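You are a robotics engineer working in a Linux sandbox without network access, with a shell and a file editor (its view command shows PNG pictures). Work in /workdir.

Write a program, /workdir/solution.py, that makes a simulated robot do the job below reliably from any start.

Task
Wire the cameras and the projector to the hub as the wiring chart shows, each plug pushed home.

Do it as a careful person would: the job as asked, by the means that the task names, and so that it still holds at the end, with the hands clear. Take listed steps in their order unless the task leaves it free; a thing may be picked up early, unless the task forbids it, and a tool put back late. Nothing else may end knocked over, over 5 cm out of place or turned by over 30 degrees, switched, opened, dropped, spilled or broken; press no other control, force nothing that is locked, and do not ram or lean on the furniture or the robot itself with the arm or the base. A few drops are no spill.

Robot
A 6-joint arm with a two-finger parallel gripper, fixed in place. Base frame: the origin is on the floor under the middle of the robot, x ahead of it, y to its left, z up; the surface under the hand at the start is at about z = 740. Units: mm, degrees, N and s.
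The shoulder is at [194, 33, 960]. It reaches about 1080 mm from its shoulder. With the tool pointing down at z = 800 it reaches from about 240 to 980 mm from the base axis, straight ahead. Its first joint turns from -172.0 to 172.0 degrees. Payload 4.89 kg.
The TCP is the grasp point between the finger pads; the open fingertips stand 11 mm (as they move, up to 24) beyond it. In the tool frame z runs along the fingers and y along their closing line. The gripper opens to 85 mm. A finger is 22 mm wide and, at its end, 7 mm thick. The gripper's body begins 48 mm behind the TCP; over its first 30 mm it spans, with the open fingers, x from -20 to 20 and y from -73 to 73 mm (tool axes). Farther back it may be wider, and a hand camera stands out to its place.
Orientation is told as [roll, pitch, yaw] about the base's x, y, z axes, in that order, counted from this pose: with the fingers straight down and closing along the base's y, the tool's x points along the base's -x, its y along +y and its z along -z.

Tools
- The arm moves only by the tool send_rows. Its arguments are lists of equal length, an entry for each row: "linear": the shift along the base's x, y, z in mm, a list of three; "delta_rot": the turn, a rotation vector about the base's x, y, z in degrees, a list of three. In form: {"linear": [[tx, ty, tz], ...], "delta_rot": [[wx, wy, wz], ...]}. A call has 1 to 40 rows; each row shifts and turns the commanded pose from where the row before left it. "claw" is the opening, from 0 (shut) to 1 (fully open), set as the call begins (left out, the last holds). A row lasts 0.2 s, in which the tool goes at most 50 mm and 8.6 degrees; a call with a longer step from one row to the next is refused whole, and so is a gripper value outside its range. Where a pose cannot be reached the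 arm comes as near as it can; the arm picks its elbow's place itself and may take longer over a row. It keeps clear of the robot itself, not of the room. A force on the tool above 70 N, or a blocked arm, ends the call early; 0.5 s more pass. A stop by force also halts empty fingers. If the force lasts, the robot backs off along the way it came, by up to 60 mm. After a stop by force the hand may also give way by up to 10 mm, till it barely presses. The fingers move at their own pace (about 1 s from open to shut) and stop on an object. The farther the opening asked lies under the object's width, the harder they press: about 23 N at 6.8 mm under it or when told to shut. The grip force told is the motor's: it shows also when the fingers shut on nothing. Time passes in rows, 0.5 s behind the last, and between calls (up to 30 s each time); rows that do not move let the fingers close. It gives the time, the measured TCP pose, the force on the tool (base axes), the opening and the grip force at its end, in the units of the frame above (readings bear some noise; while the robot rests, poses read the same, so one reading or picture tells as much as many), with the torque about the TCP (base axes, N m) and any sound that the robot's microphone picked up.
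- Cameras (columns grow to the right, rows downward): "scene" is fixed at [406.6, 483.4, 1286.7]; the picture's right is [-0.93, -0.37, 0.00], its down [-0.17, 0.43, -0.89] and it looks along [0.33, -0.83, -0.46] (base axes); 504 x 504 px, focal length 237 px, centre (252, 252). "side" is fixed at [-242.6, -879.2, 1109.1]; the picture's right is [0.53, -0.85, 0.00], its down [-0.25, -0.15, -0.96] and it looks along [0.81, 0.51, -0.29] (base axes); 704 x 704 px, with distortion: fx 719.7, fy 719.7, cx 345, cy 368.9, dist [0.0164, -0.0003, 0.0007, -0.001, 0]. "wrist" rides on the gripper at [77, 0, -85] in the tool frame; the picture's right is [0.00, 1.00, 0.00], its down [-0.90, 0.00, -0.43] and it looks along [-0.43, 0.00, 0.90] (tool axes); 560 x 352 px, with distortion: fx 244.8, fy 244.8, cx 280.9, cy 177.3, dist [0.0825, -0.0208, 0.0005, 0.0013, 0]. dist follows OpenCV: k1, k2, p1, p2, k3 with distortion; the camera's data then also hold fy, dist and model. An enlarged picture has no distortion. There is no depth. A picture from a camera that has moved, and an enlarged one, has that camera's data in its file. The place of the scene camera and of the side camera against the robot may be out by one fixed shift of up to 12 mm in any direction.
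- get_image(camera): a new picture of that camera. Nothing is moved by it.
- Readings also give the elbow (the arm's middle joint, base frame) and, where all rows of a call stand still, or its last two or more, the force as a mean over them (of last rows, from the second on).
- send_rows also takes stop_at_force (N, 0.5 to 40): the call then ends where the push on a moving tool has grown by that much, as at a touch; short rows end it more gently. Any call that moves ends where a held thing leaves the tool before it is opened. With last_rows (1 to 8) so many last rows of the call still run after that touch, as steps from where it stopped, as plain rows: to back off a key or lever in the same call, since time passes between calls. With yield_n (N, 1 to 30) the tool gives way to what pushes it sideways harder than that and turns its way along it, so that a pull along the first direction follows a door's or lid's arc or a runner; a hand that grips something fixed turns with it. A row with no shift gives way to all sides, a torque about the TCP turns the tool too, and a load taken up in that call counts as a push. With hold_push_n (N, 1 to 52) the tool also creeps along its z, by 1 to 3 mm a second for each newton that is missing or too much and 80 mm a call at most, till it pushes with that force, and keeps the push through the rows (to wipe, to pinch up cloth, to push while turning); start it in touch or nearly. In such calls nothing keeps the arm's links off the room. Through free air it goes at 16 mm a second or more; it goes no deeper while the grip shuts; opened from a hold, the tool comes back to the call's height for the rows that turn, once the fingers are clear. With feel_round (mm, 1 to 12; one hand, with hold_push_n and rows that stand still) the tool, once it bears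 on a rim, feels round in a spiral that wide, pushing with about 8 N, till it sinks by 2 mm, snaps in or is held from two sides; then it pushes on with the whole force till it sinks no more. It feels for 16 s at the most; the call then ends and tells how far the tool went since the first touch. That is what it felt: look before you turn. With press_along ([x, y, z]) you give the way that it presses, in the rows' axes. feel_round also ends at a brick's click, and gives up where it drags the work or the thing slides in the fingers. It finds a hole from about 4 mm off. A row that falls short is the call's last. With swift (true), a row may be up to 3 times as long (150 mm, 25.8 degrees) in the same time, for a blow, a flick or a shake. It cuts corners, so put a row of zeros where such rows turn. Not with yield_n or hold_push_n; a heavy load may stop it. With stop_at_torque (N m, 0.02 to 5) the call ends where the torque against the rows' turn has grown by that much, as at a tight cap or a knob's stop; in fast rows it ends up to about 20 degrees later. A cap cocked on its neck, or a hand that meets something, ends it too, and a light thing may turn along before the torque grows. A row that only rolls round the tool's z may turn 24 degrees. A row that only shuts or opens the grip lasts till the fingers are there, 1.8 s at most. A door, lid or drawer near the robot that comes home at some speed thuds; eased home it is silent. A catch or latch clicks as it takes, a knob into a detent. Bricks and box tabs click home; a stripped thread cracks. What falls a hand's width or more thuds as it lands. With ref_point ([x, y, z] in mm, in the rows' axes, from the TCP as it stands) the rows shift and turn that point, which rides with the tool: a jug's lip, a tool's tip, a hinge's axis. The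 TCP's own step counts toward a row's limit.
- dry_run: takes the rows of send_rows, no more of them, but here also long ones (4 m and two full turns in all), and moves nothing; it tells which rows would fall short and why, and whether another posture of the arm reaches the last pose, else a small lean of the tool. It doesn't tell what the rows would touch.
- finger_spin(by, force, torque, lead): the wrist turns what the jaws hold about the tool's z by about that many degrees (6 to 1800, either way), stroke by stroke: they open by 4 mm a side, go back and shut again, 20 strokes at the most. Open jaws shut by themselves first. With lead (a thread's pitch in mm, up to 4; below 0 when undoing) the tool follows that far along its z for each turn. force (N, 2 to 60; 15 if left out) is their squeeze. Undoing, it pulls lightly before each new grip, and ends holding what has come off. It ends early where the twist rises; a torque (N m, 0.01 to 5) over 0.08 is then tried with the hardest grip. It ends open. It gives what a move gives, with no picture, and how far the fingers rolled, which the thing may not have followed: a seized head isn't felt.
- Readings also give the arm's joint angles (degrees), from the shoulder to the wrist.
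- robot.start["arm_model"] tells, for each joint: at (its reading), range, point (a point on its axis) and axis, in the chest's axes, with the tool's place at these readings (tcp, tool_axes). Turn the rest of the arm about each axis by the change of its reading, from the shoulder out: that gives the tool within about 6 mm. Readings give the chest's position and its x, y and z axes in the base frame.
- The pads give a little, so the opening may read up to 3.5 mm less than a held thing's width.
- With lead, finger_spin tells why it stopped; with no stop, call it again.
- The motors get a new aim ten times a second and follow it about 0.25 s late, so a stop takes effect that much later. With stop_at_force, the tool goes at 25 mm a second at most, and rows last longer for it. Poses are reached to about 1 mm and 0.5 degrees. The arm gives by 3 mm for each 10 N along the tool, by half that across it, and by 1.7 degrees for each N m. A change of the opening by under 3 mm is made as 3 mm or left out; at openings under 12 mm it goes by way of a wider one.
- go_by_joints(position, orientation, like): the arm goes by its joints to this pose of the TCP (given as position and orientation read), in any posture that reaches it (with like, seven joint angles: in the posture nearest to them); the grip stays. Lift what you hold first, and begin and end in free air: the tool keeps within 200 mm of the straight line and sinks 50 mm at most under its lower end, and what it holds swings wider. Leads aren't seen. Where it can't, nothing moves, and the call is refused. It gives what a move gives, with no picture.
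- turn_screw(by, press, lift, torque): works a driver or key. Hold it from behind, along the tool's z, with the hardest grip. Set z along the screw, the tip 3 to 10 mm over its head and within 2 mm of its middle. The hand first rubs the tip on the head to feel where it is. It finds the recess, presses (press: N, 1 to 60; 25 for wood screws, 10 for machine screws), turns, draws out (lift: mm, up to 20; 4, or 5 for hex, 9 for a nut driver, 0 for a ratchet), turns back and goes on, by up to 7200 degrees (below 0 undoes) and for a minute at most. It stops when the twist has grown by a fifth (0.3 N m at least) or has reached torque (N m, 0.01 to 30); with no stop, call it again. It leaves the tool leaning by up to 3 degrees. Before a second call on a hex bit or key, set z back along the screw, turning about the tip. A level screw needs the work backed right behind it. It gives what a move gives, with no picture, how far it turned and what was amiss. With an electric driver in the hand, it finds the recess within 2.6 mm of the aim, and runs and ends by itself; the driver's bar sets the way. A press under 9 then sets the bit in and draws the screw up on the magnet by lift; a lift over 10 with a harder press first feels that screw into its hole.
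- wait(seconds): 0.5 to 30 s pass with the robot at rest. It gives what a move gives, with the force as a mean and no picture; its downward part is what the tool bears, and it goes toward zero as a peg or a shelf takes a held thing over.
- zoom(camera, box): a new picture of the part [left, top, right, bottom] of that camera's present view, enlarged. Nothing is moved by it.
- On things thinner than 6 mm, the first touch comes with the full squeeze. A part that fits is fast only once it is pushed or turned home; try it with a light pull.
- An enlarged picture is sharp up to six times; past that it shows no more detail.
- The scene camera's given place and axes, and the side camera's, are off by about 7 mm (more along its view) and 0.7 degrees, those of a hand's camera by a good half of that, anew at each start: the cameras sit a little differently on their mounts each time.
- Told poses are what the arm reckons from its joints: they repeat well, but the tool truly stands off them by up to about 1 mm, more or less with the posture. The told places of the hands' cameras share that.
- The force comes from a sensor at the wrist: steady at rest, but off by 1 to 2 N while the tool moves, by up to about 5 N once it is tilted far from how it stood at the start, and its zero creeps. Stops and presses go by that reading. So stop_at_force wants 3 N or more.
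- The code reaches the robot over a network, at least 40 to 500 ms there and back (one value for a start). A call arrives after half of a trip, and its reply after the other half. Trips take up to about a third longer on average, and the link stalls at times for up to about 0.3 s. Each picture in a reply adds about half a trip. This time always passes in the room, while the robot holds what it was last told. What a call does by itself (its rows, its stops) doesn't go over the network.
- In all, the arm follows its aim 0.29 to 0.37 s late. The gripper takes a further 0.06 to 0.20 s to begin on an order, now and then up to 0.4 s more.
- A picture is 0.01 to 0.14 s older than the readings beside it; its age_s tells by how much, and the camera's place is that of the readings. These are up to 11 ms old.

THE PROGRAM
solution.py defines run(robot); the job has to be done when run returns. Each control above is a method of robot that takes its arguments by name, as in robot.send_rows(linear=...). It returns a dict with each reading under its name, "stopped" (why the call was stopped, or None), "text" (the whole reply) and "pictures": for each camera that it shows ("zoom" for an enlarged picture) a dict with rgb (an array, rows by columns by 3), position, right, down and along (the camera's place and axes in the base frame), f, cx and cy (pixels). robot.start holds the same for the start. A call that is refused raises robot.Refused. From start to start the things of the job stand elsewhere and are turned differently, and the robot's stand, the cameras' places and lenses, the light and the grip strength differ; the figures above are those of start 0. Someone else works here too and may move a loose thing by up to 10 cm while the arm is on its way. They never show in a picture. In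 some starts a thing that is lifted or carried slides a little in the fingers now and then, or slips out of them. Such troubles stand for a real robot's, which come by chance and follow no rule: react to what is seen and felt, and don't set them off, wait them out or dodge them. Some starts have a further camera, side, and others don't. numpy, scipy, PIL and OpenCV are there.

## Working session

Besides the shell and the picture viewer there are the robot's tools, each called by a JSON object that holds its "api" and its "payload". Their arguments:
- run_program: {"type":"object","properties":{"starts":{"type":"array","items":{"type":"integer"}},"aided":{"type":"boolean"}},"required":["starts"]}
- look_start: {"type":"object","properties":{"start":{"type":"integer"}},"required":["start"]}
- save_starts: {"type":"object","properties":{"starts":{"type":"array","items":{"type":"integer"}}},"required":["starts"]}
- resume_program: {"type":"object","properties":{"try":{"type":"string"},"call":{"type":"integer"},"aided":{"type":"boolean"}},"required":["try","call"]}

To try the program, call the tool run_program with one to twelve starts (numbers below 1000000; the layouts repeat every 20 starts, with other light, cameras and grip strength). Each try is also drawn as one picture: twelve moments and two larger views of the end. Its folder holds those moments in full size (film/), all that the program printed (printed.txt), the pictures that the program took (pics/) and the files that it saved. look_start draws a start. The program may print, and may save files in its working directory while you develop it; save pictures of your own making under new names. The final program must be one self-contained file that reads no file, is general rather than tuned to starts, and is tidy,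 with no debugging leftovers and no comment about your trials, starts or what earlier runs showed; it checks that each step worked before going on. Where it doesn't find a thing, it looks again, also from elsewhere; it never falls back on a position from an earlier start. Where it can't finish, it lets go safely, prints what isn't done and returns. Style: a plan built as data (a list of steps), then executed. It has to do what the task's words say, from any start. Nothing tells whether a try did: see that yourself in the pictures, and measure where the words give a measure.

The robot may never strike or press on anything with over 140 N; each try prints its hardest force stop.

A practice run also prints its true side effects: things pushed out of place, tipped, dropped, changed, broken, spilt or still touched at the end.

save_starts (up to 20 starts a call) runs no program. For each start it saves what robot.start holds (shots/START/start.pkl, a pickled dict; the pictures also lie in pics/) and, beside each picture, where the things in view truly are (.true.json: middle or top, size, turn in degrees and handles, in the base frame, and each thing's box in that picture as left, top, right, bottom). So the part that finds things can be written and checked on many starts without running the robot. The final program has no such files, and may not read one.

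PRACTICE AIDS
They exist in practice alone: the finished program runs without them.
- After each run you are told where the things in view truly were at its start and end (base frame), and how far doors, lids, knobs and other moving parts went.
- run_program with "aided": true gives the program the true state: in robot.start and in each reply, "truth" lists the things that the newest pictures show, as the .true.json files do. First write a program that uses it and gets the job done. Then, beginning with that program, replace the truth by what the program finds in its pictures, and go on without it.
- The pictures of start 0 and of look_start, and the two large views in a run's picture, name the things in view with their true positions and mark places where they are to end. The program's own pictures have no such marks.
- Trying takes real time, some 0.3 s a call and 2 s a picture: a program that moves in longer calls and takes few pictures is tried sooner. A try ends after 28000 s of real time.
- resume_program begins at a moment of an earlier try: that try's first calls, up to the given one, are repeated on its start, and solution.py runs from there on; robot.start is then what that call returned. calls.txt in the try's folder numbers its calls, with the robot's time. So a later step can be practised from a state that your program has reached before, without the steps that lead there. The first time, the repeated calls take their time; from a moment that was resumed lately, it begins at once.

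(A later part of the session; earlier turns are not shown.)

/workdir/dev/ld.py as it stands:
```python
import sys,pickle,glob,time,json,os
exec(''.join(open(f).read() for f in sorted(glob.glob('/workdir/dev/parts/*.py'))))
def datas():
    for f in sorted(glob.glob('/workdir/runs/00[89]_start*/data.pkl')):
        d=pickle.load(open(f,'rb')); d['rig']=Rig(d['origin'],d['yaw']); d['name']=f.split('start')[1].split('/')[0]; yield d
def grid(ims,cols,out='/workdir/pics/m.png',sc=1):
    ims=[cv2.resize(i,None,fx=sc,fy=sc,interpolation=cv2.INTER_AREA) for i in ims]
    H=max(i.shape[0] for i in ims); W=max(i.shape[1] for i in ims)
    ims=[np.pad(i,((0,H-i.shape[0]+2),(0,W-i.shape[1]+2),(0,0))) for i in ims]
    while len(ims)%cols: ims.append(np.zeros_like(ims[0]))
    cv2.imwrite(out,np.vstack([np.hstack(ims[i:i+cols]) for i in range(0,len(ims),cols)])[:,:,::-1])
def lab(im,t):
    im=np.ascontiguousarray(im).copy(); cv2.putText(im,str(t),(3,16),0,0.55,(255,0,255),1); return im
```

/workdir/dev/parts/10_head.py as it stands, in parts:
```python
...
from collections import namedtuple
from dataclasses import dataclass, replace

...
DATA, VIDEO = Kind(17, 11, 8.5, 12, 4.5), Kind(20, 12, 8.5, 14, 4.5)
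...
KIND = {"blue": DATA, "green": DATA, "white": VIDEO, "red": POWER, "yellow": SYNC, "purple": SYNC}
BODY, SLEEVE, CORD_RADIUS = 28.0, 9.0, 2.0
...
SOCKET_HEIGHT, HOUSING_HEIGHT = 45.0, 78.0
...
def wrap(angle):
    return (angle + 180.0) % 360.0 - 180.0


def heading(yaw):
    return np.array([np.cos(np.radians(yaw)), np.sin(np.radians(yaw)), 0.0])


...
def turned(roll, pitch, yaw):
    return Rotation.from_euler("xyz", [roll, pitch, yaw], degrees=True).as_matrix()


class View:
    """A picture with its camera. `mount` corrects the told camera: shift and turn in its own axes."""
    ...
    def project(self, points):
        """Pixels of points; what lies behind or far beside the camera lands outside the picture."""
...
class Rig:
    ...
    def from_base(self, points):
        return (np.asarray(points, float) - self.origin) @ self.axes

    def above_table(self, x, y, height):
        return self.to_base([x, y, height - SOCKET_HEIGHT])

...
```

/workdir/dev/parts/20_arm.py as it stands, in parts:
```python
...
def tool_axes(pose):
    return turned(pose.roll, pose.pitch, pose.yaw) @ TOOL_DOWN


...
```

```bash
cd /workdir; cat > dev/parts/40_leads.py <<'EOF'

# ---------------------------------------------------------------- seeing the leads

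UNSEEN, TABLE, OTHER = 0, 1, 2
LABEL = {lead: index + 3 for index, lead in enumerate(KIND)}
# Hues of the leads once the table's colour is divided out.
HUES = {"red": (-25, 17), "yellow": (20, 65), "green": (95, 165), "blue": (205, 250), "purple": (260, 320)}


def table_colour(view):
    """The colour of the table in a picture that shows mostly table."""
    pixels = view.rgb[::4, ::4].reshape(-1, 3).astype(np.float32) + 1
    blueness = pixels[:, 2] / pixels[:, 0]
    likely = (blueness > 1.03) & (blueness < 1.7) & (pixels[:, 1] > 0.6 * np.percentile(pixels[:, 1], 90))
    return np.median(pixels[likely] if likely.mean() > 0.05 else pixels, axis=0)


def label_pixels(view, table=None):
    """Tells for each pixel whether it shows the table, one of the leads or something else."""
    table = table_colour(view) if table is None else table
    colour = cv2.GaussianBlur(view.rgb.astype(np.float32), (0, 0), 0.8) / table.astype(np.float32)
    hue, saturation, value = cv2.split(cv2.cvtColor(colour, cv2.COLOR_RGB2HSV))
    chroma = saturation * value
    labels = np.full(hue.shape, OTHER, np.uint8)
    labels[(value > 0.42) & ((saturation < 0.1) | ((chroma < 0.2) & (np.abs(hue - 205) < 40)))] = TABLE
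    for lead, (low, high) in HUES.items():
        least = 0.38 if lead in ("red", "yellow") else 0.22
        labels[((hue - low) % 360 < high - low) & (saturation > least) & (chroma > 0.2)] = LABEL[lead]
    warm = np.isin(labels, [LABEL["red"], LABEL["yellow"]]).astype(np.uint8)
    beside_warm = cv2.dilate(warm, np.ones((5, 5), np.uint8)) > 0
    pale = (hue > 5) & (hue < 60) & (saturation > 0.09) & (saturation <= 0.38) & (value > 0.6)
    labels[pale & ~beside_warm] = LABEL["white"]
    return labels


@dataclass
class Plug:
    """A plug's pose: the middle of its body's front, and its turn. Its x axis points along the tip."""
    lead: str
    front: np.ndarray
    yaw: float
    pitch: float = 0.0
    roll: float = 0.0

    @property
    def kind(self):
        return KIND[self.lead]

    @property
    def axes(self):
        return turned(self.roll, self.pitch, self.yaw)

    @property
    def middle(self):
        return self.to_base([-BODY / 2, 0, 0])

    @property
    def on_edge(self):
        return self.kind.width > self.kind.height and abs(wrap(2 * self.roll)) > 70

    @property
    def breadth(self):
        """Its width as seen from above."""
        roll = np.radians(self.roll)
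        return self.kind.width * abs(np.cos(roll)) + self.kind.height * abs(np.sin(roll))

    def to_base(self, points):
        return self.front + np.asarray(points, float) @ self.axes.T

    def nudged(self, change):
        """Shifted (forward, left, up) and turned (yaw, pitch, roll) about its middle."""
        moved = replace(self, yaw=self.yaw + change[3], pitch=self.pitch + change[4], roll=self.roll + change[5])
        middle = self.middle + turned(0, 0, self.yaw) @ change[:3]
        return replace(moved, front=middle + moved.axes[:, 0] * BODY / 2)

    def carried(self, before, after):
        """Where it is when the tool that holds it goes from one pose to another."""
        turn = tool_axes(after) @ tool_axes(before).T
        roll, pitch, yaw = Rotation.from_matrix(turn @ self.axes).as_euler("xyz", degrees=True)
        return Plug(self.lead, after.position + turn @ (self.front - before.position), yaw, pitch, roll)


def plug_solids(kind):
    """Corner points of a plug's body and of the sleeve behind it, in the plug's axes."""
    angles = np.radians(np.repeat([0, 90, 180, 270], 4) + np.tile([0, 30, 60, 90], 4))
    rim = np.c_[np.cos(angles), np.sin(angles)]
    corner = np.repeat([[1, 1], [-1, 1], [-1, -1], [1, -1]], 4, axis=0)

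    def section(x, inset):
        half = np.array([kind.width, kind.height]) / 2 - inset
        return np.c_[np.full(16, x), corner * (half - 1.8) + 1.8 * rim]

    body = np.vstack([section(0, 0.5), section(-0.7, 0), section(2 - BODY, 0), section(-BODY, 1.6)])
    sleeve = np.vstack([np.c_[np.full(16, -BODY), 3.7 * rim], np.c_[np.full(16, -BODY - SLEEVE), 2.7 * rim]])
    return body, sleeve


def hull_of(view, points):
    return cv2.convexHull(view.project(points).astype(np.float32))


def plug_outline(view, plug):
    """Points of the plug (in its axes) that lie on its outline in the view, and their outward normals."""
    solids = plug_solids(plug.kind)
    hulls = [hull_of(view, plug.to_base(solid)) for solid in solids]
    points, normals = [], []
    for solid, other in zip(solids, hulls[::-1]):
        pixels = view.project(plug.to_base(solid))
        order = cv2.convexHull(pixels.astype(np.float32), returnPoints=False).ravel()
        for a, b in zip(order, np.roll(order, -1)):
            along = pixels[b] - pixels[a]
            normal = np.array([along[1], -along[0]]) / max(np.linalg.norm(along), 1e-6)
            normal *= np.sign(normal @ (pixels[a] - pixels.mean(0)))
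            count = int(np.ceil(np.linalg.norm(solid[b] - solid[a]) / 0.9))
            for share in (np.arange(count) + 0.5) / max(count, 1):
                point, pixel = solid[a] + share * (solid[b] - solid[a]), pixels[a] + share * along
                covered = cv2.pointPolygonTest(other, tuple(pixel + 2 * normal), False) >= 0
                if point[0] > 0.3 - BODY - SLEEVE and not covered:
                    points.append(point)
                    normals.append(normal)
    return np.array(points), np.array(normals)


def fit_plug(sights, guess, doubt, usable=None):
    """Fits a plug's outline to its colour in (view, labels) pairs.

    `doubt` tells how far the guess may be out in the terms of Plug.nudged; `usable` picks the outline's
    points that count. Returns the plug and the share of its outline that was found.
    """
    masks = [cv2.GaussianBlur((labels == LABEL[guess.lead]).astype(np.float32), (0, 0), 1.0) for _, labels in sights]
    values, share = np.zeros(7), 0.0
    for reach in (5.0, 3.0, 1.8, 1.0, 1.0):
        plug, matches, total = guess.nudged(values), [], 0
        for (view, _), mask in zip(sights, masks):
            points, normals = plug_outline(view, plug)
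            if usable is not None:
                points, normals = points[usable(points)], normals[usable(points)]
            scale = view.focal[0] / ((plug.middle - view.origin) @ view.axes[2])
            steps = np.linspace(-reach, reach, 61) * scale
            pixels = view.project(plug.to_base(points))
            lines = (pixels[:, None] + steps[:, None] * normals[:, None]).astype(np.float32)
            level = cv2.remap(mask, lines[..., 0], lines[..., 1], cv2.INTER_LINEAR, borderMode=cv2.BORDER_REPLICATE)
            falls = (level[:, :-1] >= 0.5) & (level[:, 1:] < 0.5)
            nearest = np.where(falls, np.abs(steps[:-1]), np.inf).argmin(1)
            found = falls.any(1)
            edges = pixels + (steps[nearest] + (steps[1] - steps[0]) / 2)[:, None] * normals
            matches.append((view, points[found], normals[found], edges[found], scale))
            total += len(points)

        def misses(trial):
            moved = guess.nudged(trial)
            return np.concatenate([((view.project(moved.to_base(points)) - edges) * normals).sum(1) / scale + trial[6]
                                   for view, points, normals, edges, scale in matches])

        def cost(trial):
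            miss = misses(trial) / (0.25 * reach)
            return np.r_[0.5 * np.sign(miss) * np.sqrt(np.log1p(miss ** 2)), trial / np.r_[doubt, 0.2]]

        values = least_squares(cost, values, diff_step=None, max_nfev=12, x_scale=np.r_[doubt, 0.2]).x
        share = float((np.abs(misses(values)) < 0.5).sum() / max(total, 1))
    return guess.nudged(values), share


class TableMap:
    """Labels of the table top seen from above, at 1 mm a cell, in the rig's axes."""

    def __init__(self, rig, sights, x_span=(-380, 0), y_span=(-330, 690), height=6.0):
        self.rig, self.height = rig, height
        self.corner = np.array([x_span[0], y_span[0]], float)
        x, y = np.meshgrid(np.arange(*x_span), np.arange(*y_span), indexing="ij")
        points = rig.to_base(np.stack([x, y, np.full(x.shape, height - SOCKET_HEIGHT)], -1))
        self.labels = np.full(x.shape, UNSEEN, np.uint8)
        nearest = np.full(x.shape, np.inf)
        for view, labels in sights:
            pixels = view.project(points).astype(np.float32)
            seen = cv2.remap(labels, pixels[..., 0], pixels[..., 1], cv2.INTER_NEAREST, borderValue=UNSEEN)
            distance = np.where(seen != UNSEEN, np.linalg.norm(points - view.origin, axis=-1), np.inf)
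            self.labels = np.where(distance < nearest, seen, self.labels)
            nearest = np.minimum(distance, nearest)

    def place_of(self, cell):
        return self.rig.above_table(*(self.corner + cell), self.height)

    def values_at(self, image, points):
        cells = np.round(self.rig.from_base(points)[..., :2] - self.corner).astype(int)
        inside = ((cells >= 0) & (cells < image.shape)).all(-1)
        cells = np.clip(cells, 0, np.array(image.shape) - 1)
        return image[cells[..., 0], cells[..., 1]] * inside

    def labels_at(self, points):
        return self.values_at(self.labels, points)

    def plugs(self, lead):
        """The loose plugs of a lead, the best match first."""
        mask = (self.labels == LABEL[lead]).astype(np.uint8)
        depth = cv2.distanceTransform(cv2.morphologyEx(mask, cv2.MORPH_CLOSE, np.ones((3, 3), np.uint8)), cv2.DIST_L2, 5)
        blobs, _ = ndimage.label((depth > 3.8) & (ndimage.maximum_filter(depth, 15) < 15))
        padded = np.pad(mask.astype(np.float32), 45)
        found = []
        for rows, columns in ndimage.find_objects(blobs):
            if max(rows.stop - rows.start, columns.stop - columns.start) > 90:
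                continue
            window = padded[rows.start:rows.stop + 90, columns.start:columns.stop + 90]
            for roll, yaw, pattern in plug_patterns(KIND[lead]):
                match = cv2.matchTemplate(window, pattern, cv2.TM_CCORR)
                for cell in np.argwhere((match > 0.5) & (match == ndimage.maximum_filter(match, 15))):
                    found.append((match[tuple(cell)], cell + [rows.start - 5, columns.start - 5], roll, yaw))
        plugs = []
        for _, cell, roll, yaw in sorted(found, key=lambda entry: -entry[0]):
            middle = self.place_of(cell)
            if all(np.linalg.norm((middle - plug.middle)[:2]) > 15 for plug in plugs):
                plugs.append(lying_plug(self.rig, lead, middle, self.rig.yaw + yaw, roll))
        return plugs


def lying_plug(rig, lead, middle, yaw, roll=0.0):
    height = KIND[lead].width if roll else KIND[lead].height
    return Plug(lead, np.r_[middle[:2], rig.table + height / 2] + heading(yaw) * BODY / 2, yaw, 0.0, roll)


@lru_cache(maxsize=None)
def plug_patterns(kind):
    """Weights that add up to 1 over the mask of a plug lying flat or on its edge, for each way it may point."""
    x, y = np.meshgrid(np.arange(-40, 41), np.arange(-40, 41), indexing="ij")
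    patterns = []
    for roll, width in {0.0: kind.width, 90.0: kind.height}.items():
        if roll and kind.width == kind.height:
            continue
        for yaw in np.arange(0, 360, 6.0):
            along = x * heading(yaw)[0] + y * heading(yaw)[1]
            aside = np.abs(y * heading(yaw)[0] - x * heading(yaw)[1])
            body = (np.abs(along) < BODY / 2) & (aside < width / 2)
            tail = (along <= -BODY / 2) & (along > -BODY / 2 - 20) & (aside < 2.2)
            flanks = (np.abs(along) < BODY / 2) & (aside > width / 2 + 1.5) & (aside < width / 2 + 5)
            neck = (along < -BODY / 2 - 2) & (along > -BODY / 2 - 12) & (aside > 5) & (aside < width / 2 + 3)
            ahead = (along > BODY / 2 + 2) & (along < BODY / 2 + 18) & (aside < width / 2)
            if kind == VIDEO:
                ahead &= (along > BODY / 2 + kind.tip + 2) | (aside > kind.tip_width / 2 + 1.5)
            parts = ((body, 0.75), (tail, 0.25), (flanks, -0.4), (neck, -0.3), (ahead, -0.3))
            patterns.append((roll, yaw, sum(w * m / m.sum() for m, w in parts).astype(np.float32)))
    return patterns

EOF
sed -i 's/^from dataclasses import dataclass, replace/from dataclasses import dataclass, replace\nfrom functools import lru_cache/' dev/parts/10_head.py
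cat >> dev/ld.py <<'EOF'
PAL=np.array([[0,0,0],[120,140,160],[50,50,50]]+[{'blue':[0,0,255],'green':[0,200,0],'white':[255,255,255],'red':[255,0,0],'yellow':[255,220,0],'purple':[190,0,255]}[k] for k in KIND],np.uint8)
def draw_fit(v,plug,col=(255,0,255)):
    im=v.rgb.copy(); pts,_=plug_outline(v,plug)
    for u in v.project(plug.to_base(pts)): cv2.circle(im,tuple(np.round(u*8).astype(int)),8,col,-1,cv2.LINE_AA,3)
    return im
EOF
cat > dev/v3.py <<'EOF'
exec(open('/workdir/dev/ld.py').read())
ims=[];E=[]
for d in datas():
    rig=d['rig']; vs=[View(p,d['mount']) for p in d['over']]; t0=time.time()
    M=TableMap(rig,[(v,label_pixels(v)) for v in vs]); im=PAL[M.labels]; out=[]
    P={l:M.plugs(l) for l in KIND}; t1=time.time()-t0
    for l in KIND:
        for p in P[l]:
            a=(rig.from_base(p.middle)[:2]-M.corner)[::-1]; b=(rig.from_base(p.to_base([20,0,0]))[:2]-M.corner)[::-1]
            cv2.line(im,tuple(a.astype(int)),tuple(b.astype(int)),(0,255,255) if not p.roll else (255,128,0),2)
    ims.append(lab(im,d['name']))
    for t,a,b in d['close']:
        l=t['name'].split()[0]; c=np.array(t['centre'])
        if not P[l]: print('none',l); continue
        g=min(P[l],key=lambda p:np.linalg.norm(p.middle-c))
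        S=[(v,label_pixels(v)) for v in (View(a,d['mount']),View(b,d['mount']))]; t0=time.time()
        p,sh=fit_plug(S,g,[5,5,3,10,6,10]); k=p.kind
        e=(p.to_base([(k.tip-37)/2,0,0])-c)@turned(0,0,p.yaw); e[2]=p.middle[2]-rig.table-k.height/2
        E.append([*e,wrap(2*(p.yaw-t['yaw']-90))/2,p.pitch,p.roll,sh,time.time()-t0])
        if sh<0.8 or abs(e).max()>1.3 or abs(p.pitch)>2: print(d['name'],l,np.round(E[-1],1),t['tilt'])
    print(d['name'],{l:len(P[l]) for l in P if len(P[l])!=2},round(t1,1))
print(np.percentile(E,[0,10,50,90,100],axis=0).round(2))
grid(ims,3,sc=0.6)
EOF
python3 dev/v3.py
```

```text
1 yellow [ 0.2 47.1  0.1  0.1  1.6 10.1  0.9  0.1] 90
1 white [-1.   1.5  0.4 -0.4  0.9  0.4  0.9  0.1] 90
1 {'blue': 4, 'green': 3, 'white': 3, 'yellow': 1, 'purple': 4} 0.9
19 red [-0.1  0.1  0.7  0.4  2.5  2.5  0.9  0.1] 90
19 green [ -1.7 -46.5   2.1  15.8   0.6  77.6   0.1   0.1] 90
19 {'blue': 4, 'white': 15, 'red': 6, 'yellow': 3, 'purple': 4} 1.4
12 yellow [ 0.8 -1.1  0.2  0.   3.7 -1.7  1.   0.1] 90
12 red [ 0.4 -1.5 -0.1 -0.1  2.9 -0.3  1.   0.1] 90
12 white [ 0.5 -0.7 -0.5  0.   2.2  0.4  0.9  0.1] 90
12 white [ 0.4 -1.3  0.1 -0.   2.2  0.1  0.9  0.1] 90
12 {'blue': 3, 'green': 3, 'white': 4, 'yellow': 5, 'purple': 4} 1.6
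18 blue [ -0.5  -0.4   1.8  -0.6   5.  -11.    1.    0.1] 86
18 green [-0.5 -0.   1.  -0.2  2.  -0.2  1.   0.1] 90
18 white [ 0.1 -0.4  0.4  0.4  3.1  0.1  0.9  0.1] 90
18 white [ 0.4 -0.4  0.7  0.5  2.8  0.4  0.9  0.1] 90
18 {'blue': 4, 'green': 4, 'white': 4, 'red': 3, 'yellow': 4, 'purple': 3} 1.2
2 yellow [-0.3  0.2 -0.2 -0.1  3.6  0.8  1.   0.1] 90
2 red [ -0.6   0.3   1.1 -26.9   2.8   4.1   0.9   0.1] 90
2 green [-0.8 -0.4  1.1 -0.2  2.4 -0.2  1.   0.1] 90
2 white [-0.1 -0.6  1.  -0.3  2.1  0.4  0.9  0.1] 90
2 white [-0.1  0.1  0.4 -0.5  2.4 -0.1  0.9  0.1] 90
2 {'blue': 4, 'white': 8, 'red': 6, 'yellow': 3, 'purple': 4} 1.4
23 yellow [-0.  -0.3  0.3  0.   3.  -0.8  1.   0.1] 90
23 red [-0.1 -0.8  0.1 -0.5  2.8 -0.3  1.   0.1] 90
23 blue [-0.2 -0.2  0.4 -0.1  2.8 -0.5  1.   0.1] 88
23 green [ 0.4 -0.3  0.2 -0.6  2.1 -0.7  1.   0.1] 90
23 white [ 0.3  0.2  0.  -0.6 -0.9 -1.   0.7  0.1] 90
23 white [ 0.5 -0.7 -0.1  0.5  2.  -0.3  0.7  0.1] 90
23 {'blue': 4, 'green': 4, 'white': 4, 'red': 3, 'yellow': 5, 'purple': 4} 1.1
4 yellow [ 0.   0.4  0.6  0.2  2.8 -0.1  1.   0.1] 90
4 red [-0.6  0.8  0.6  0.6  2.2  0.1  1.   0.1] 90
4 white [-0.7  1.1  0.4 -0.1  3.8  0.5  0.9  0.1] 90
4 white [-0.3  1.4  1.1 -0.1  3.1  0.2  0.9  0.1] 90
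4 {'blue': 3, 'green': 3, 'white': 3, 'red': 3, 'yellow': 4, 'purple': 3} 1.1
6 yellow [-0.1 45.6 -0.   0.5  0.2  7.5  1.   0.1] 90
6 red [-0.7 -0.6  1.1  0.4  2.2 -0.6  1.   0.1] 90
6 blue [-0.7 -0.5  0.3 -0.1  2.3 -0.1  1.   0.1] 90
6 green [-1.2  1.7 -0.3  5.8  6.6 93.9  0.5  0.1] 90
6 white [-0.  -0.1  1.3  0.3  1.1  0.8  0.9  0.1] 90
6 {'blue': 3, 'green': 4, 'white': 5, 'red': 3, 'yellow': 1, 'purple': 4} 1.0
7 green [ 0.7 -0.6  0.8  0.3  2.9 -0.6  0.9  0.1] 90
7 {'white': 5, 'red': 3, 'yellow': 4, 'purple': 4} 1.2
9 white [-0.9 -0.9  0.4  0.1  2.5  0.1  0.9  0.1] 90
9 white [-0.1 -0.5 -0.1  0.1  2.2  0.   0.9  0.1] 90
9 {'blue': 4, 'green': 3, 'white': 4, 'yellow': 3, 'purple': 4} 1.2
[[-1.690e+00 -4.648e+01 -6.600e-01 -2.694e+01 -1.040e+00 -1.096e+01
   1.300e-01  7.000e-02]
 [-7.300e-01 -8.600e-01 -2.000e-01 -5.000e-01  3.000e-01 -1.000e+00
   8.800e-01  8.000e-02]
 [-7.000e-02 -1.400e-01  3.700e-01 -2.000e-02  1.660e+00 -2.000e-02
   9.700e-01  9.000e-02]
 [ 5.600e-01  1.120e+00  1.060e+00  4.700e-01  3.030e+00  1.520e+00
   9.900e-01  1.100e-01]
 [ 1.160e+00  4.705e+01  2.100e+00  1.583e+01  6.560e+00  9.395e+01
   1.000e+00  1.200e-01]]
```

View /workdir/pics/m.png

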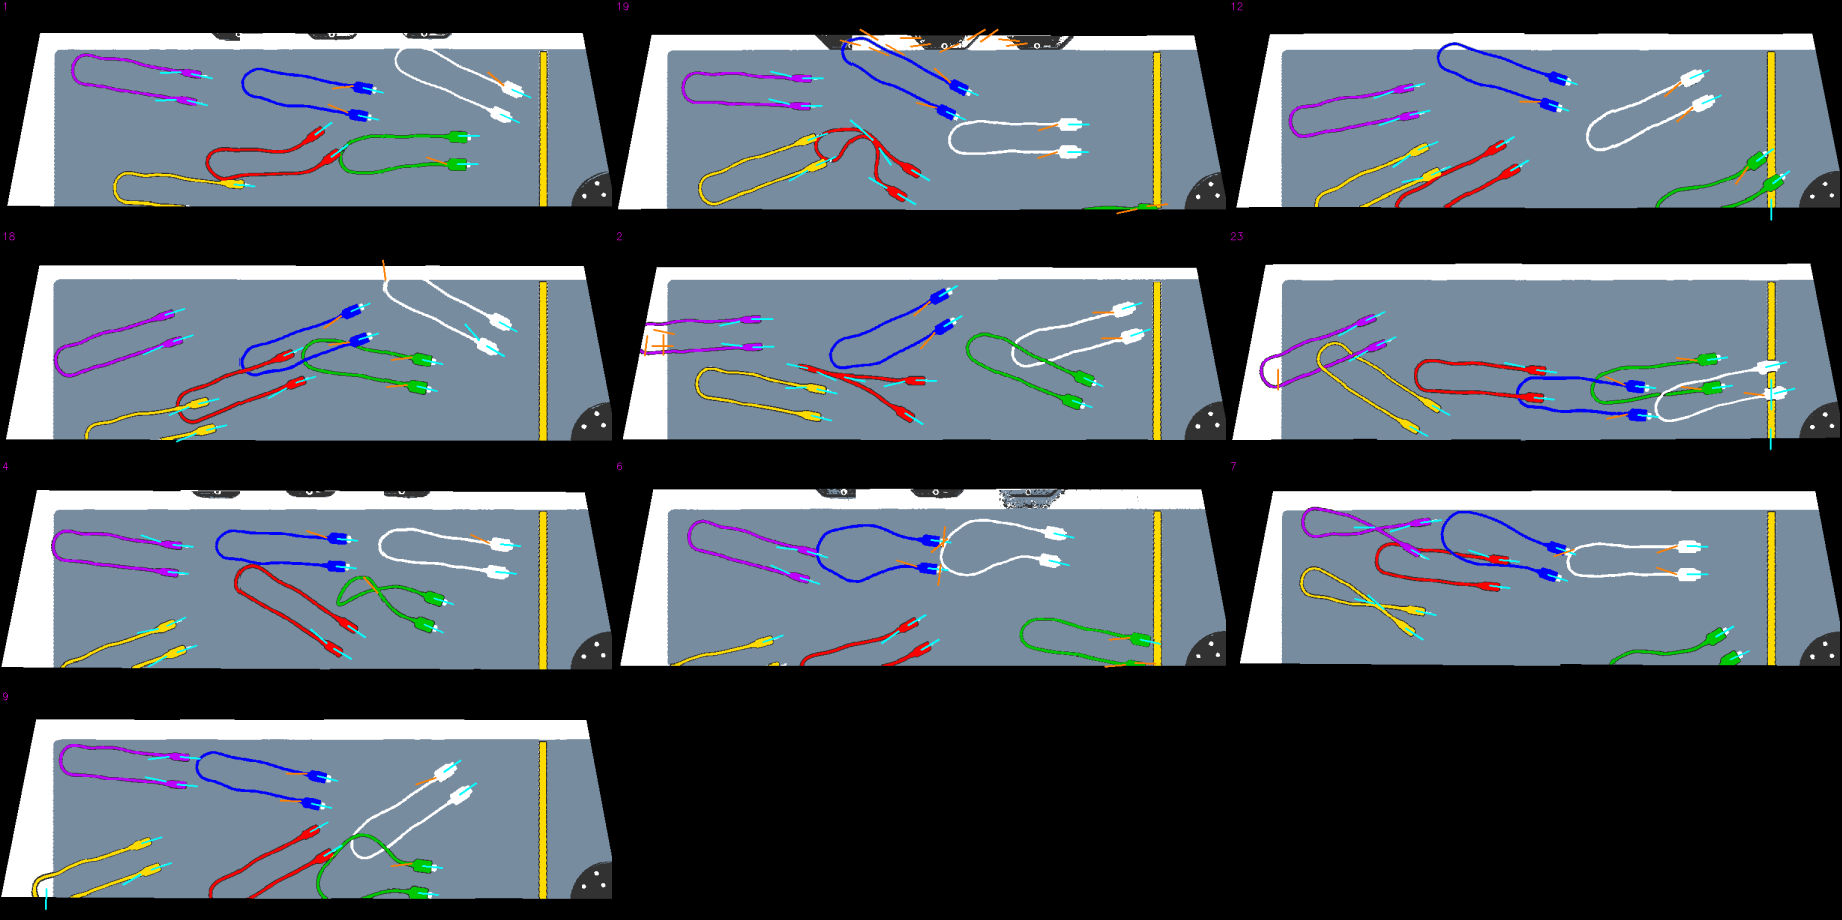

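```bash
cd /workdir && ls . dev dev/parts runs | head -120 && cat dev/build.sh && cat dev/parts/10_head.py dev/parts/20_arm.py
```

```text
.:
dev
pics
runs
shots
solution.py
start0

dev:
base.py
build.sh
geo.py
ld.py
m1.py
m2.py
m3.py
mont.py
parts
t_rig.py
v1.py
v2.py
v3.py
x_collect.py

dev/parts:
10_head.py
20_arm.py
30_rig.py
40_leads.py
60_survey.py

runs:
002_start0
003_start0
004_start0
005_start0
006_start0
007_start9
008_start1
008_start19
009_start12
009_start18
009_start2
009_start23
009_start4
009_start6
009_start7
009_start9
#!/bin/bash
cd /workdir; cat dev/parts/*.py "$@" > solution.py; python3 -c "import ast;ast.parse(open('solution.py').read())"
"""Wire the scan rig: plug six leads into the cameras, the projector and the hub.

The hand camera finds the rig, calibrates itself on the sockets and finds the plugs.
A plan of steps is then built from the wiring chart and carried out.
Units are mm, degrees and N; places are in the base frame unless said otherwise.
"""
from collections import namedtuple
from dataclasses import dataclass, replace
from functools import lru_cache

import cv2
import numpy as np
from scipy import ndimage
from scipy.optimize import least_squares
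from scipy.spatial.transform import Rotation

# ---------------------------------------------------------------- the job

# The wiring chart: lead, device socket, hub socket.
CHART = [
    ("blue", "CAMERA A DATA", "HUB DATA A"),
    ("yellow", "CAMERA A SYNC", "HUB SYNC A"),
    ("white", "PROJECTOR VIDEO", "HUB VIDEO"),
    ("red", "PROJECTOR POWER", "HUB POWER"),
    ("green", "CAMERA B DATA", "HUB DATA B"),
    ("purple", "CAMERA B SYNC", "HUB SYNC B"),
]

# A kind of plug: its body's width and height, its metal tip's length, width and height.
Kind = namedtuple("Kind", "width height tip tip_width tip_height")
DATA, VIDEO = Kind(17, 11, 8.5, 12, 4.5), Kind(20, 12, 8.5, 14, 4.5)
POWER, SYNC = Kind(12, 12, 9, 5.5, 5.5), Kind(11, 11, 14, 3.5, 3.5)
KIND = {"blue": DATA, "green": DATA, "white": VIDEO, "red": POWER, "yellow": SYNC, "purple": SYNC}
BODY, SLEEVE, CORD_RADIUS = 28.0, 9.0, 2.0

# The rig as it is built. Rig axes: x into the sockets, y along the rail to the left, z up.
SOCKET_Y = {
    "CAMERA B SYNC": -134, "CAMERA B DATA": -96,
    "HUB SYNC B": 0, "HUB DATA B": 38, "HUB POWER": 76,
    "HUB VIDEO": 114, "HUB SYNC A": 152, "HUB DATA A": 190,
    "PROJECTOR POWER": 288, "PROJECTOR VIDEO": 332,
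    "CAMERA A SYNC": 426, "CAMERA A DATA": 464,
}
SOCKET_KIND = {name: KIND[lead] for lead, *ends in CHART for name in ends}
# Housings: right end, left end, depth.
HOUSINGS = [(-153, -77, 56), (-30, 220, 66), (256, 364, 76), (407, 483, 56)]
SOCKET_HEIGHT, HOUSING_HEIGHT = 45.0, 78.0
RIG_MIDDLE = 165.0
TABLE_Z = 740.0

# ---------------------------------------------------------------- geometry

UP = np.array([0.0, 0.0, 1.0])
TOOL_DOWN = np.diag([-1.0, 1.0, -1.0])


class Trouble(Exception):
    """A step did not work out."""


def wrap(angle):
    return (angle + 180.0) % 360.0 - 180.0


def heading(yaw):
    return np.array([np.cos(np.radians(yaw)), np.sin(np.radians(yaw)), 0.0])


def yaw_of(vector):
    return float(np.degrees(np.arctan2(vector[1], vector[0])))


def turned(roll, pitch, yaw):
    return Rotation.from_euler("xyz", [roll, pitch, yaw], degrees=True).as_matrix()


class View:
    """A picture with its camera. `mount` corrects the told camera: shift and turn in its own axes."""

    def __init__(self, picture, mount=None):
        self.picture = picture
        self.rgb = np.ascontiguousarray(picture["rgb"])
        self.size = np.array(self.rgb.shape[1::-1])
        self.focal = np.array([picture["f"], picture.get("fy", picture["f"])], float)
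        self.centre = np.array([picture["cx"], picture["cy"]], float) - 0.5
        self.dist = np.array(picture.get("dist", np.zeros(5)), float)
        self.origin = np.array(picture["position"], float)
        self.axes = np.array([picture["right"], picture["down"], picture["along"]], float)
        if mount is not None:
            self.origin = self.origin + mount[:3] @ self.axes
            self.axes = Rotation.from_rotvec(mount[3:], degrees=True).as_matrix() @ self.axes

    def project(self, points):
        """Pixels of points; what lies behind or far beside the camera lands outside the picture."""
        local = (np.asarray(points, float) - self.origin) @ self.axes.T
        depth = np.maximum(local[..., 2], 1e-3)
        x, y = local[..., 0] / depth, local[..., 1] / depth
        k1, k2, p1, p2, k3 = self.dist
        r2 = np.minimum(x * x + y * y, 3.0)
        gain = 1 + r2 * (k1 + r2 * (k2 + r2 * k3))
        x, y = np.clip(x, -9, 9), np.clip(y, -9, 9)
        u = x * gain + 2 * p1 * x * y + p2 * (r2 + 2 * x * x)
        v = y * gain + 2 * p2 * x * y + p1 * (r2 + 2 * y * y)
        return np.stack([u, v], -1) * self.focal + self.centre

    def rays(self, pixels):
        flat = ((np.asarray(pixels, float) - self.centre) / self.focal).reshape(-1, 1, 2)
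        flat = cv2.undistortPoints(flat, np.eye(3), self.dist).reshape(-1, 2)
        return np.c_[flat, np.ones(len(flat))] @ self.axes

    def on_plane(self, pixels, point, normal=UP):
        rays = self.rays(pixels)
        return self.origin + rays * ((point - self.origin) @ normal / (rays @ normal))[:, None]

    def sample(self, image, points, outside=0):
        """The values of an image of this view at a grid of points."""
        pixels = self.project(points).astype(np.float32)
        return cv2.remap(image, pixels[..., 0], pixels[..., 1], cv2.INTER_LINEAR, borderValue=outside)

    def free_of_hand(self):
        """1 where the open hand does not show in a picture of the hand camera, else 0."""
        u, v = np.meshgrid(*((np.arange(n) - c) / f for n, c, f in zip(self.size, self.centre, self.focal)))
        side = np.abs(u)
        finger = (v > 0.13) & (side > 0.33) & (v > 0.85 * (side - 0.45))
        return (~(finger | (v > 0.62))).astype(np.float32)


@dataclass
class Rig:
    """Where the rig stands: the hub's rightmost socket and the way into the sockets."""
    origin: np.ndarray
    yaw: float

    @property
    def axes(self):
        return turned(0, 0, self.yaw)

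    @property
    def table(self):
        return self.origin[2] - SOCKET_HEIGHT

    def to_base(self, points):
        return self.origin + np.asarray(points, float) @ self.axes.T

    def from_base(self, points):
        return (np.asarray(points, float) - self.origin) @ self.axes

    def above_table(self, x, y, height):
        return self.to_base([x, y, height - SOCKET_HEIGHT])

    def socket(self, name):
        return self.to_base([0, SOCKET_Y[name], 0])


# ---------------------------------------------------------------- the arm

# A pose of the tool. The yaw is not wrapped, so that it tells how far the wrist is wound.
# At no roll and pitch the fingers point down and the camera looks along the yaw.
Pose = namedtuple("Pose", "position yaw pitch roll", defaults=(0.0, 0.0))

FINGER_REACH = 24.0
FULL_OPENING = 85.0
TRAVEL, CARRY, CREEP = 45.0, 20.0, 3.0  # mm in a row


def tool_axes(pose):
    return turned(pose.roll, pose.pitch, pose.yaw) @ TOOL_DOWN


class Arm:
    """Moves the tool to poses and takes pictures with the hand camera."""

    def __init__(self, robot):
        self.robot = robot
        self.reply = robot.start
        self.mount = np.zeros(6)
        model = robot.start["arm_model"]
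        chest = np.array(robot.start["chest position"], float)
        self.pivot = chest + model["point"][0]
        self.offset = float((np.array(model["tcp"]) - model["point"][0]) @ model["axis"][1])
        self.wrist_range = model["range"][-1]
        joints = robot.start["joint angles"]
        self.aim = Pose(None, joints[0] - joints[-1])
        self.aim = self.pose

    @property
    def pose(self):
        """The measured pose."""
        roll, pitch, yaw = self.reply["orientation"]
        position = np.array(self.reply["position"], float)
        return Pose(position, self.aim.yaw + wrap(yaw - self.aim.yaw), pitch, roll)

    @property
    def force(self):
        return np.array(self.reply["contact_force"], float)

    @property
    def opening(self):
        return self.reply["grip_width"]

    def wound(self, position, yaw):
        """The yaw as the wrist can take it at that place, or None if it lies in the wrist's gap."""
        out = (position - self.pivot)[:2]
        shoulder = yaw_of(out) - np.degrees(np.arcsin(min(1.0, self.offset / np.linalg.norm(out))))
        wrist = wrap(shoulder - yaw)
        low, high = self.wrist_range
        return shoulder - wrist if low + 4 < wrist < high - 4 else None

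    def move(self, *poses, step=TRAVEL, opening=None, guard=None):
        """Goes through the poses. Returns False if it was stopped, as by a push of `guard` N."""
        rows, last = [], self.aim
        for pose in poses:
            start, end = (np.r_[p.position, p.yaw, p.pitch, p.roll] for p in (last, pose))
            turn = np.abs(end - start)[3:].sum() / (8.0 if step >= TRAVEL else 5.0)
            count = int(np.ceil(max(np.linalg.norm((end - start)[:3]) / step, turn, 1)))
            rows += [Pose(row[:3], *row[3:]) for row in np.linspace(start, end, count + 1)[1:]]
            last = pose
        options = {}
        if opening is not None:
            options["claw"] = float(np.clip(opening / FULL_OPENING, 0, 1))
        if guard is not None:
            options["stop_at_force"] = guard
        for first in range(0, len(rows), 40):
            chunk = [self.aim] + rows[first:first + 40]
            pairs = list(zip(chunk, chunk[1:]))
            turns = [Rotation.from_matrix(tool_axes(b) @ tool_axes(a).T) for a, b in pairs]
            self.reply = self.robot.send_rows(
                linear=[(b.position - a.position).tolist() for a, b in pairs],
                delta_rot=[turn.as_rotvec(degrees=True).tolist() for turn in turns], **options)
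            self.aim = chunk[-1]
            if self.reply["stopped"]:
                joints = self.reply["joint angles"]
                self.aim = Pose(None, joints[0] - joints[-1])
                self.aim = self.pose
                return False
        return True

    def go(self, *poses, **options):
        """A move that has to get there."""
        if not self.move(*poses, **options):
            raise Trouble("the arm was stopped: " + self.reply["stopped"])

    def shifted(self, shift):
        return self.aim._replace(position=self.aim.position + shift)

    def grip(self, opening):
        """Opens or shuts the fingers and waits for them."""
        self.move(self.aim, opening=opening)
        self.reply = self.robot.wait(seconds=0.5)

    def look(self, box=None):
        """A picture of the hand camera, or of a part of it."""
        if box is None:
            return View(self.robot.get_image(camera="wrist")["pictures"]["wrist"], self.mount)
        reply = self.robot.zoom(camera="wrist", box=[int(round(edge)) for edge in box])
        return View(reply["pictures"]["zoom"], self.mount)

    def look_at(self, point, width):
        """An enlarged picture, `width` mm across, of a point in sight of the hand camera."""
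        start = self.robot.start
        before, now = turned(*start["orientation"]) @ TOOL_DOWN, tool_axes(self.pose)
        camera = View(start["pictures"]["wrist"], self.mount)
        as_at_start = np.array(start["position"]) + before @ now.T @ (point - self.pose.position)
        depth = (as_at_start - camera.origin) @ camera.axes[2]
        half = np.clip(camera.focal[0] * width / depth, camera.size[0] / 6, camera.size[0]) / 2
        half = half * camera.size / camera.size[0]
        middle = np.clip(camera.project(as_at_start), half, camera.size - half)
        return self.look([*(middle - half), *(middle + half)])
```

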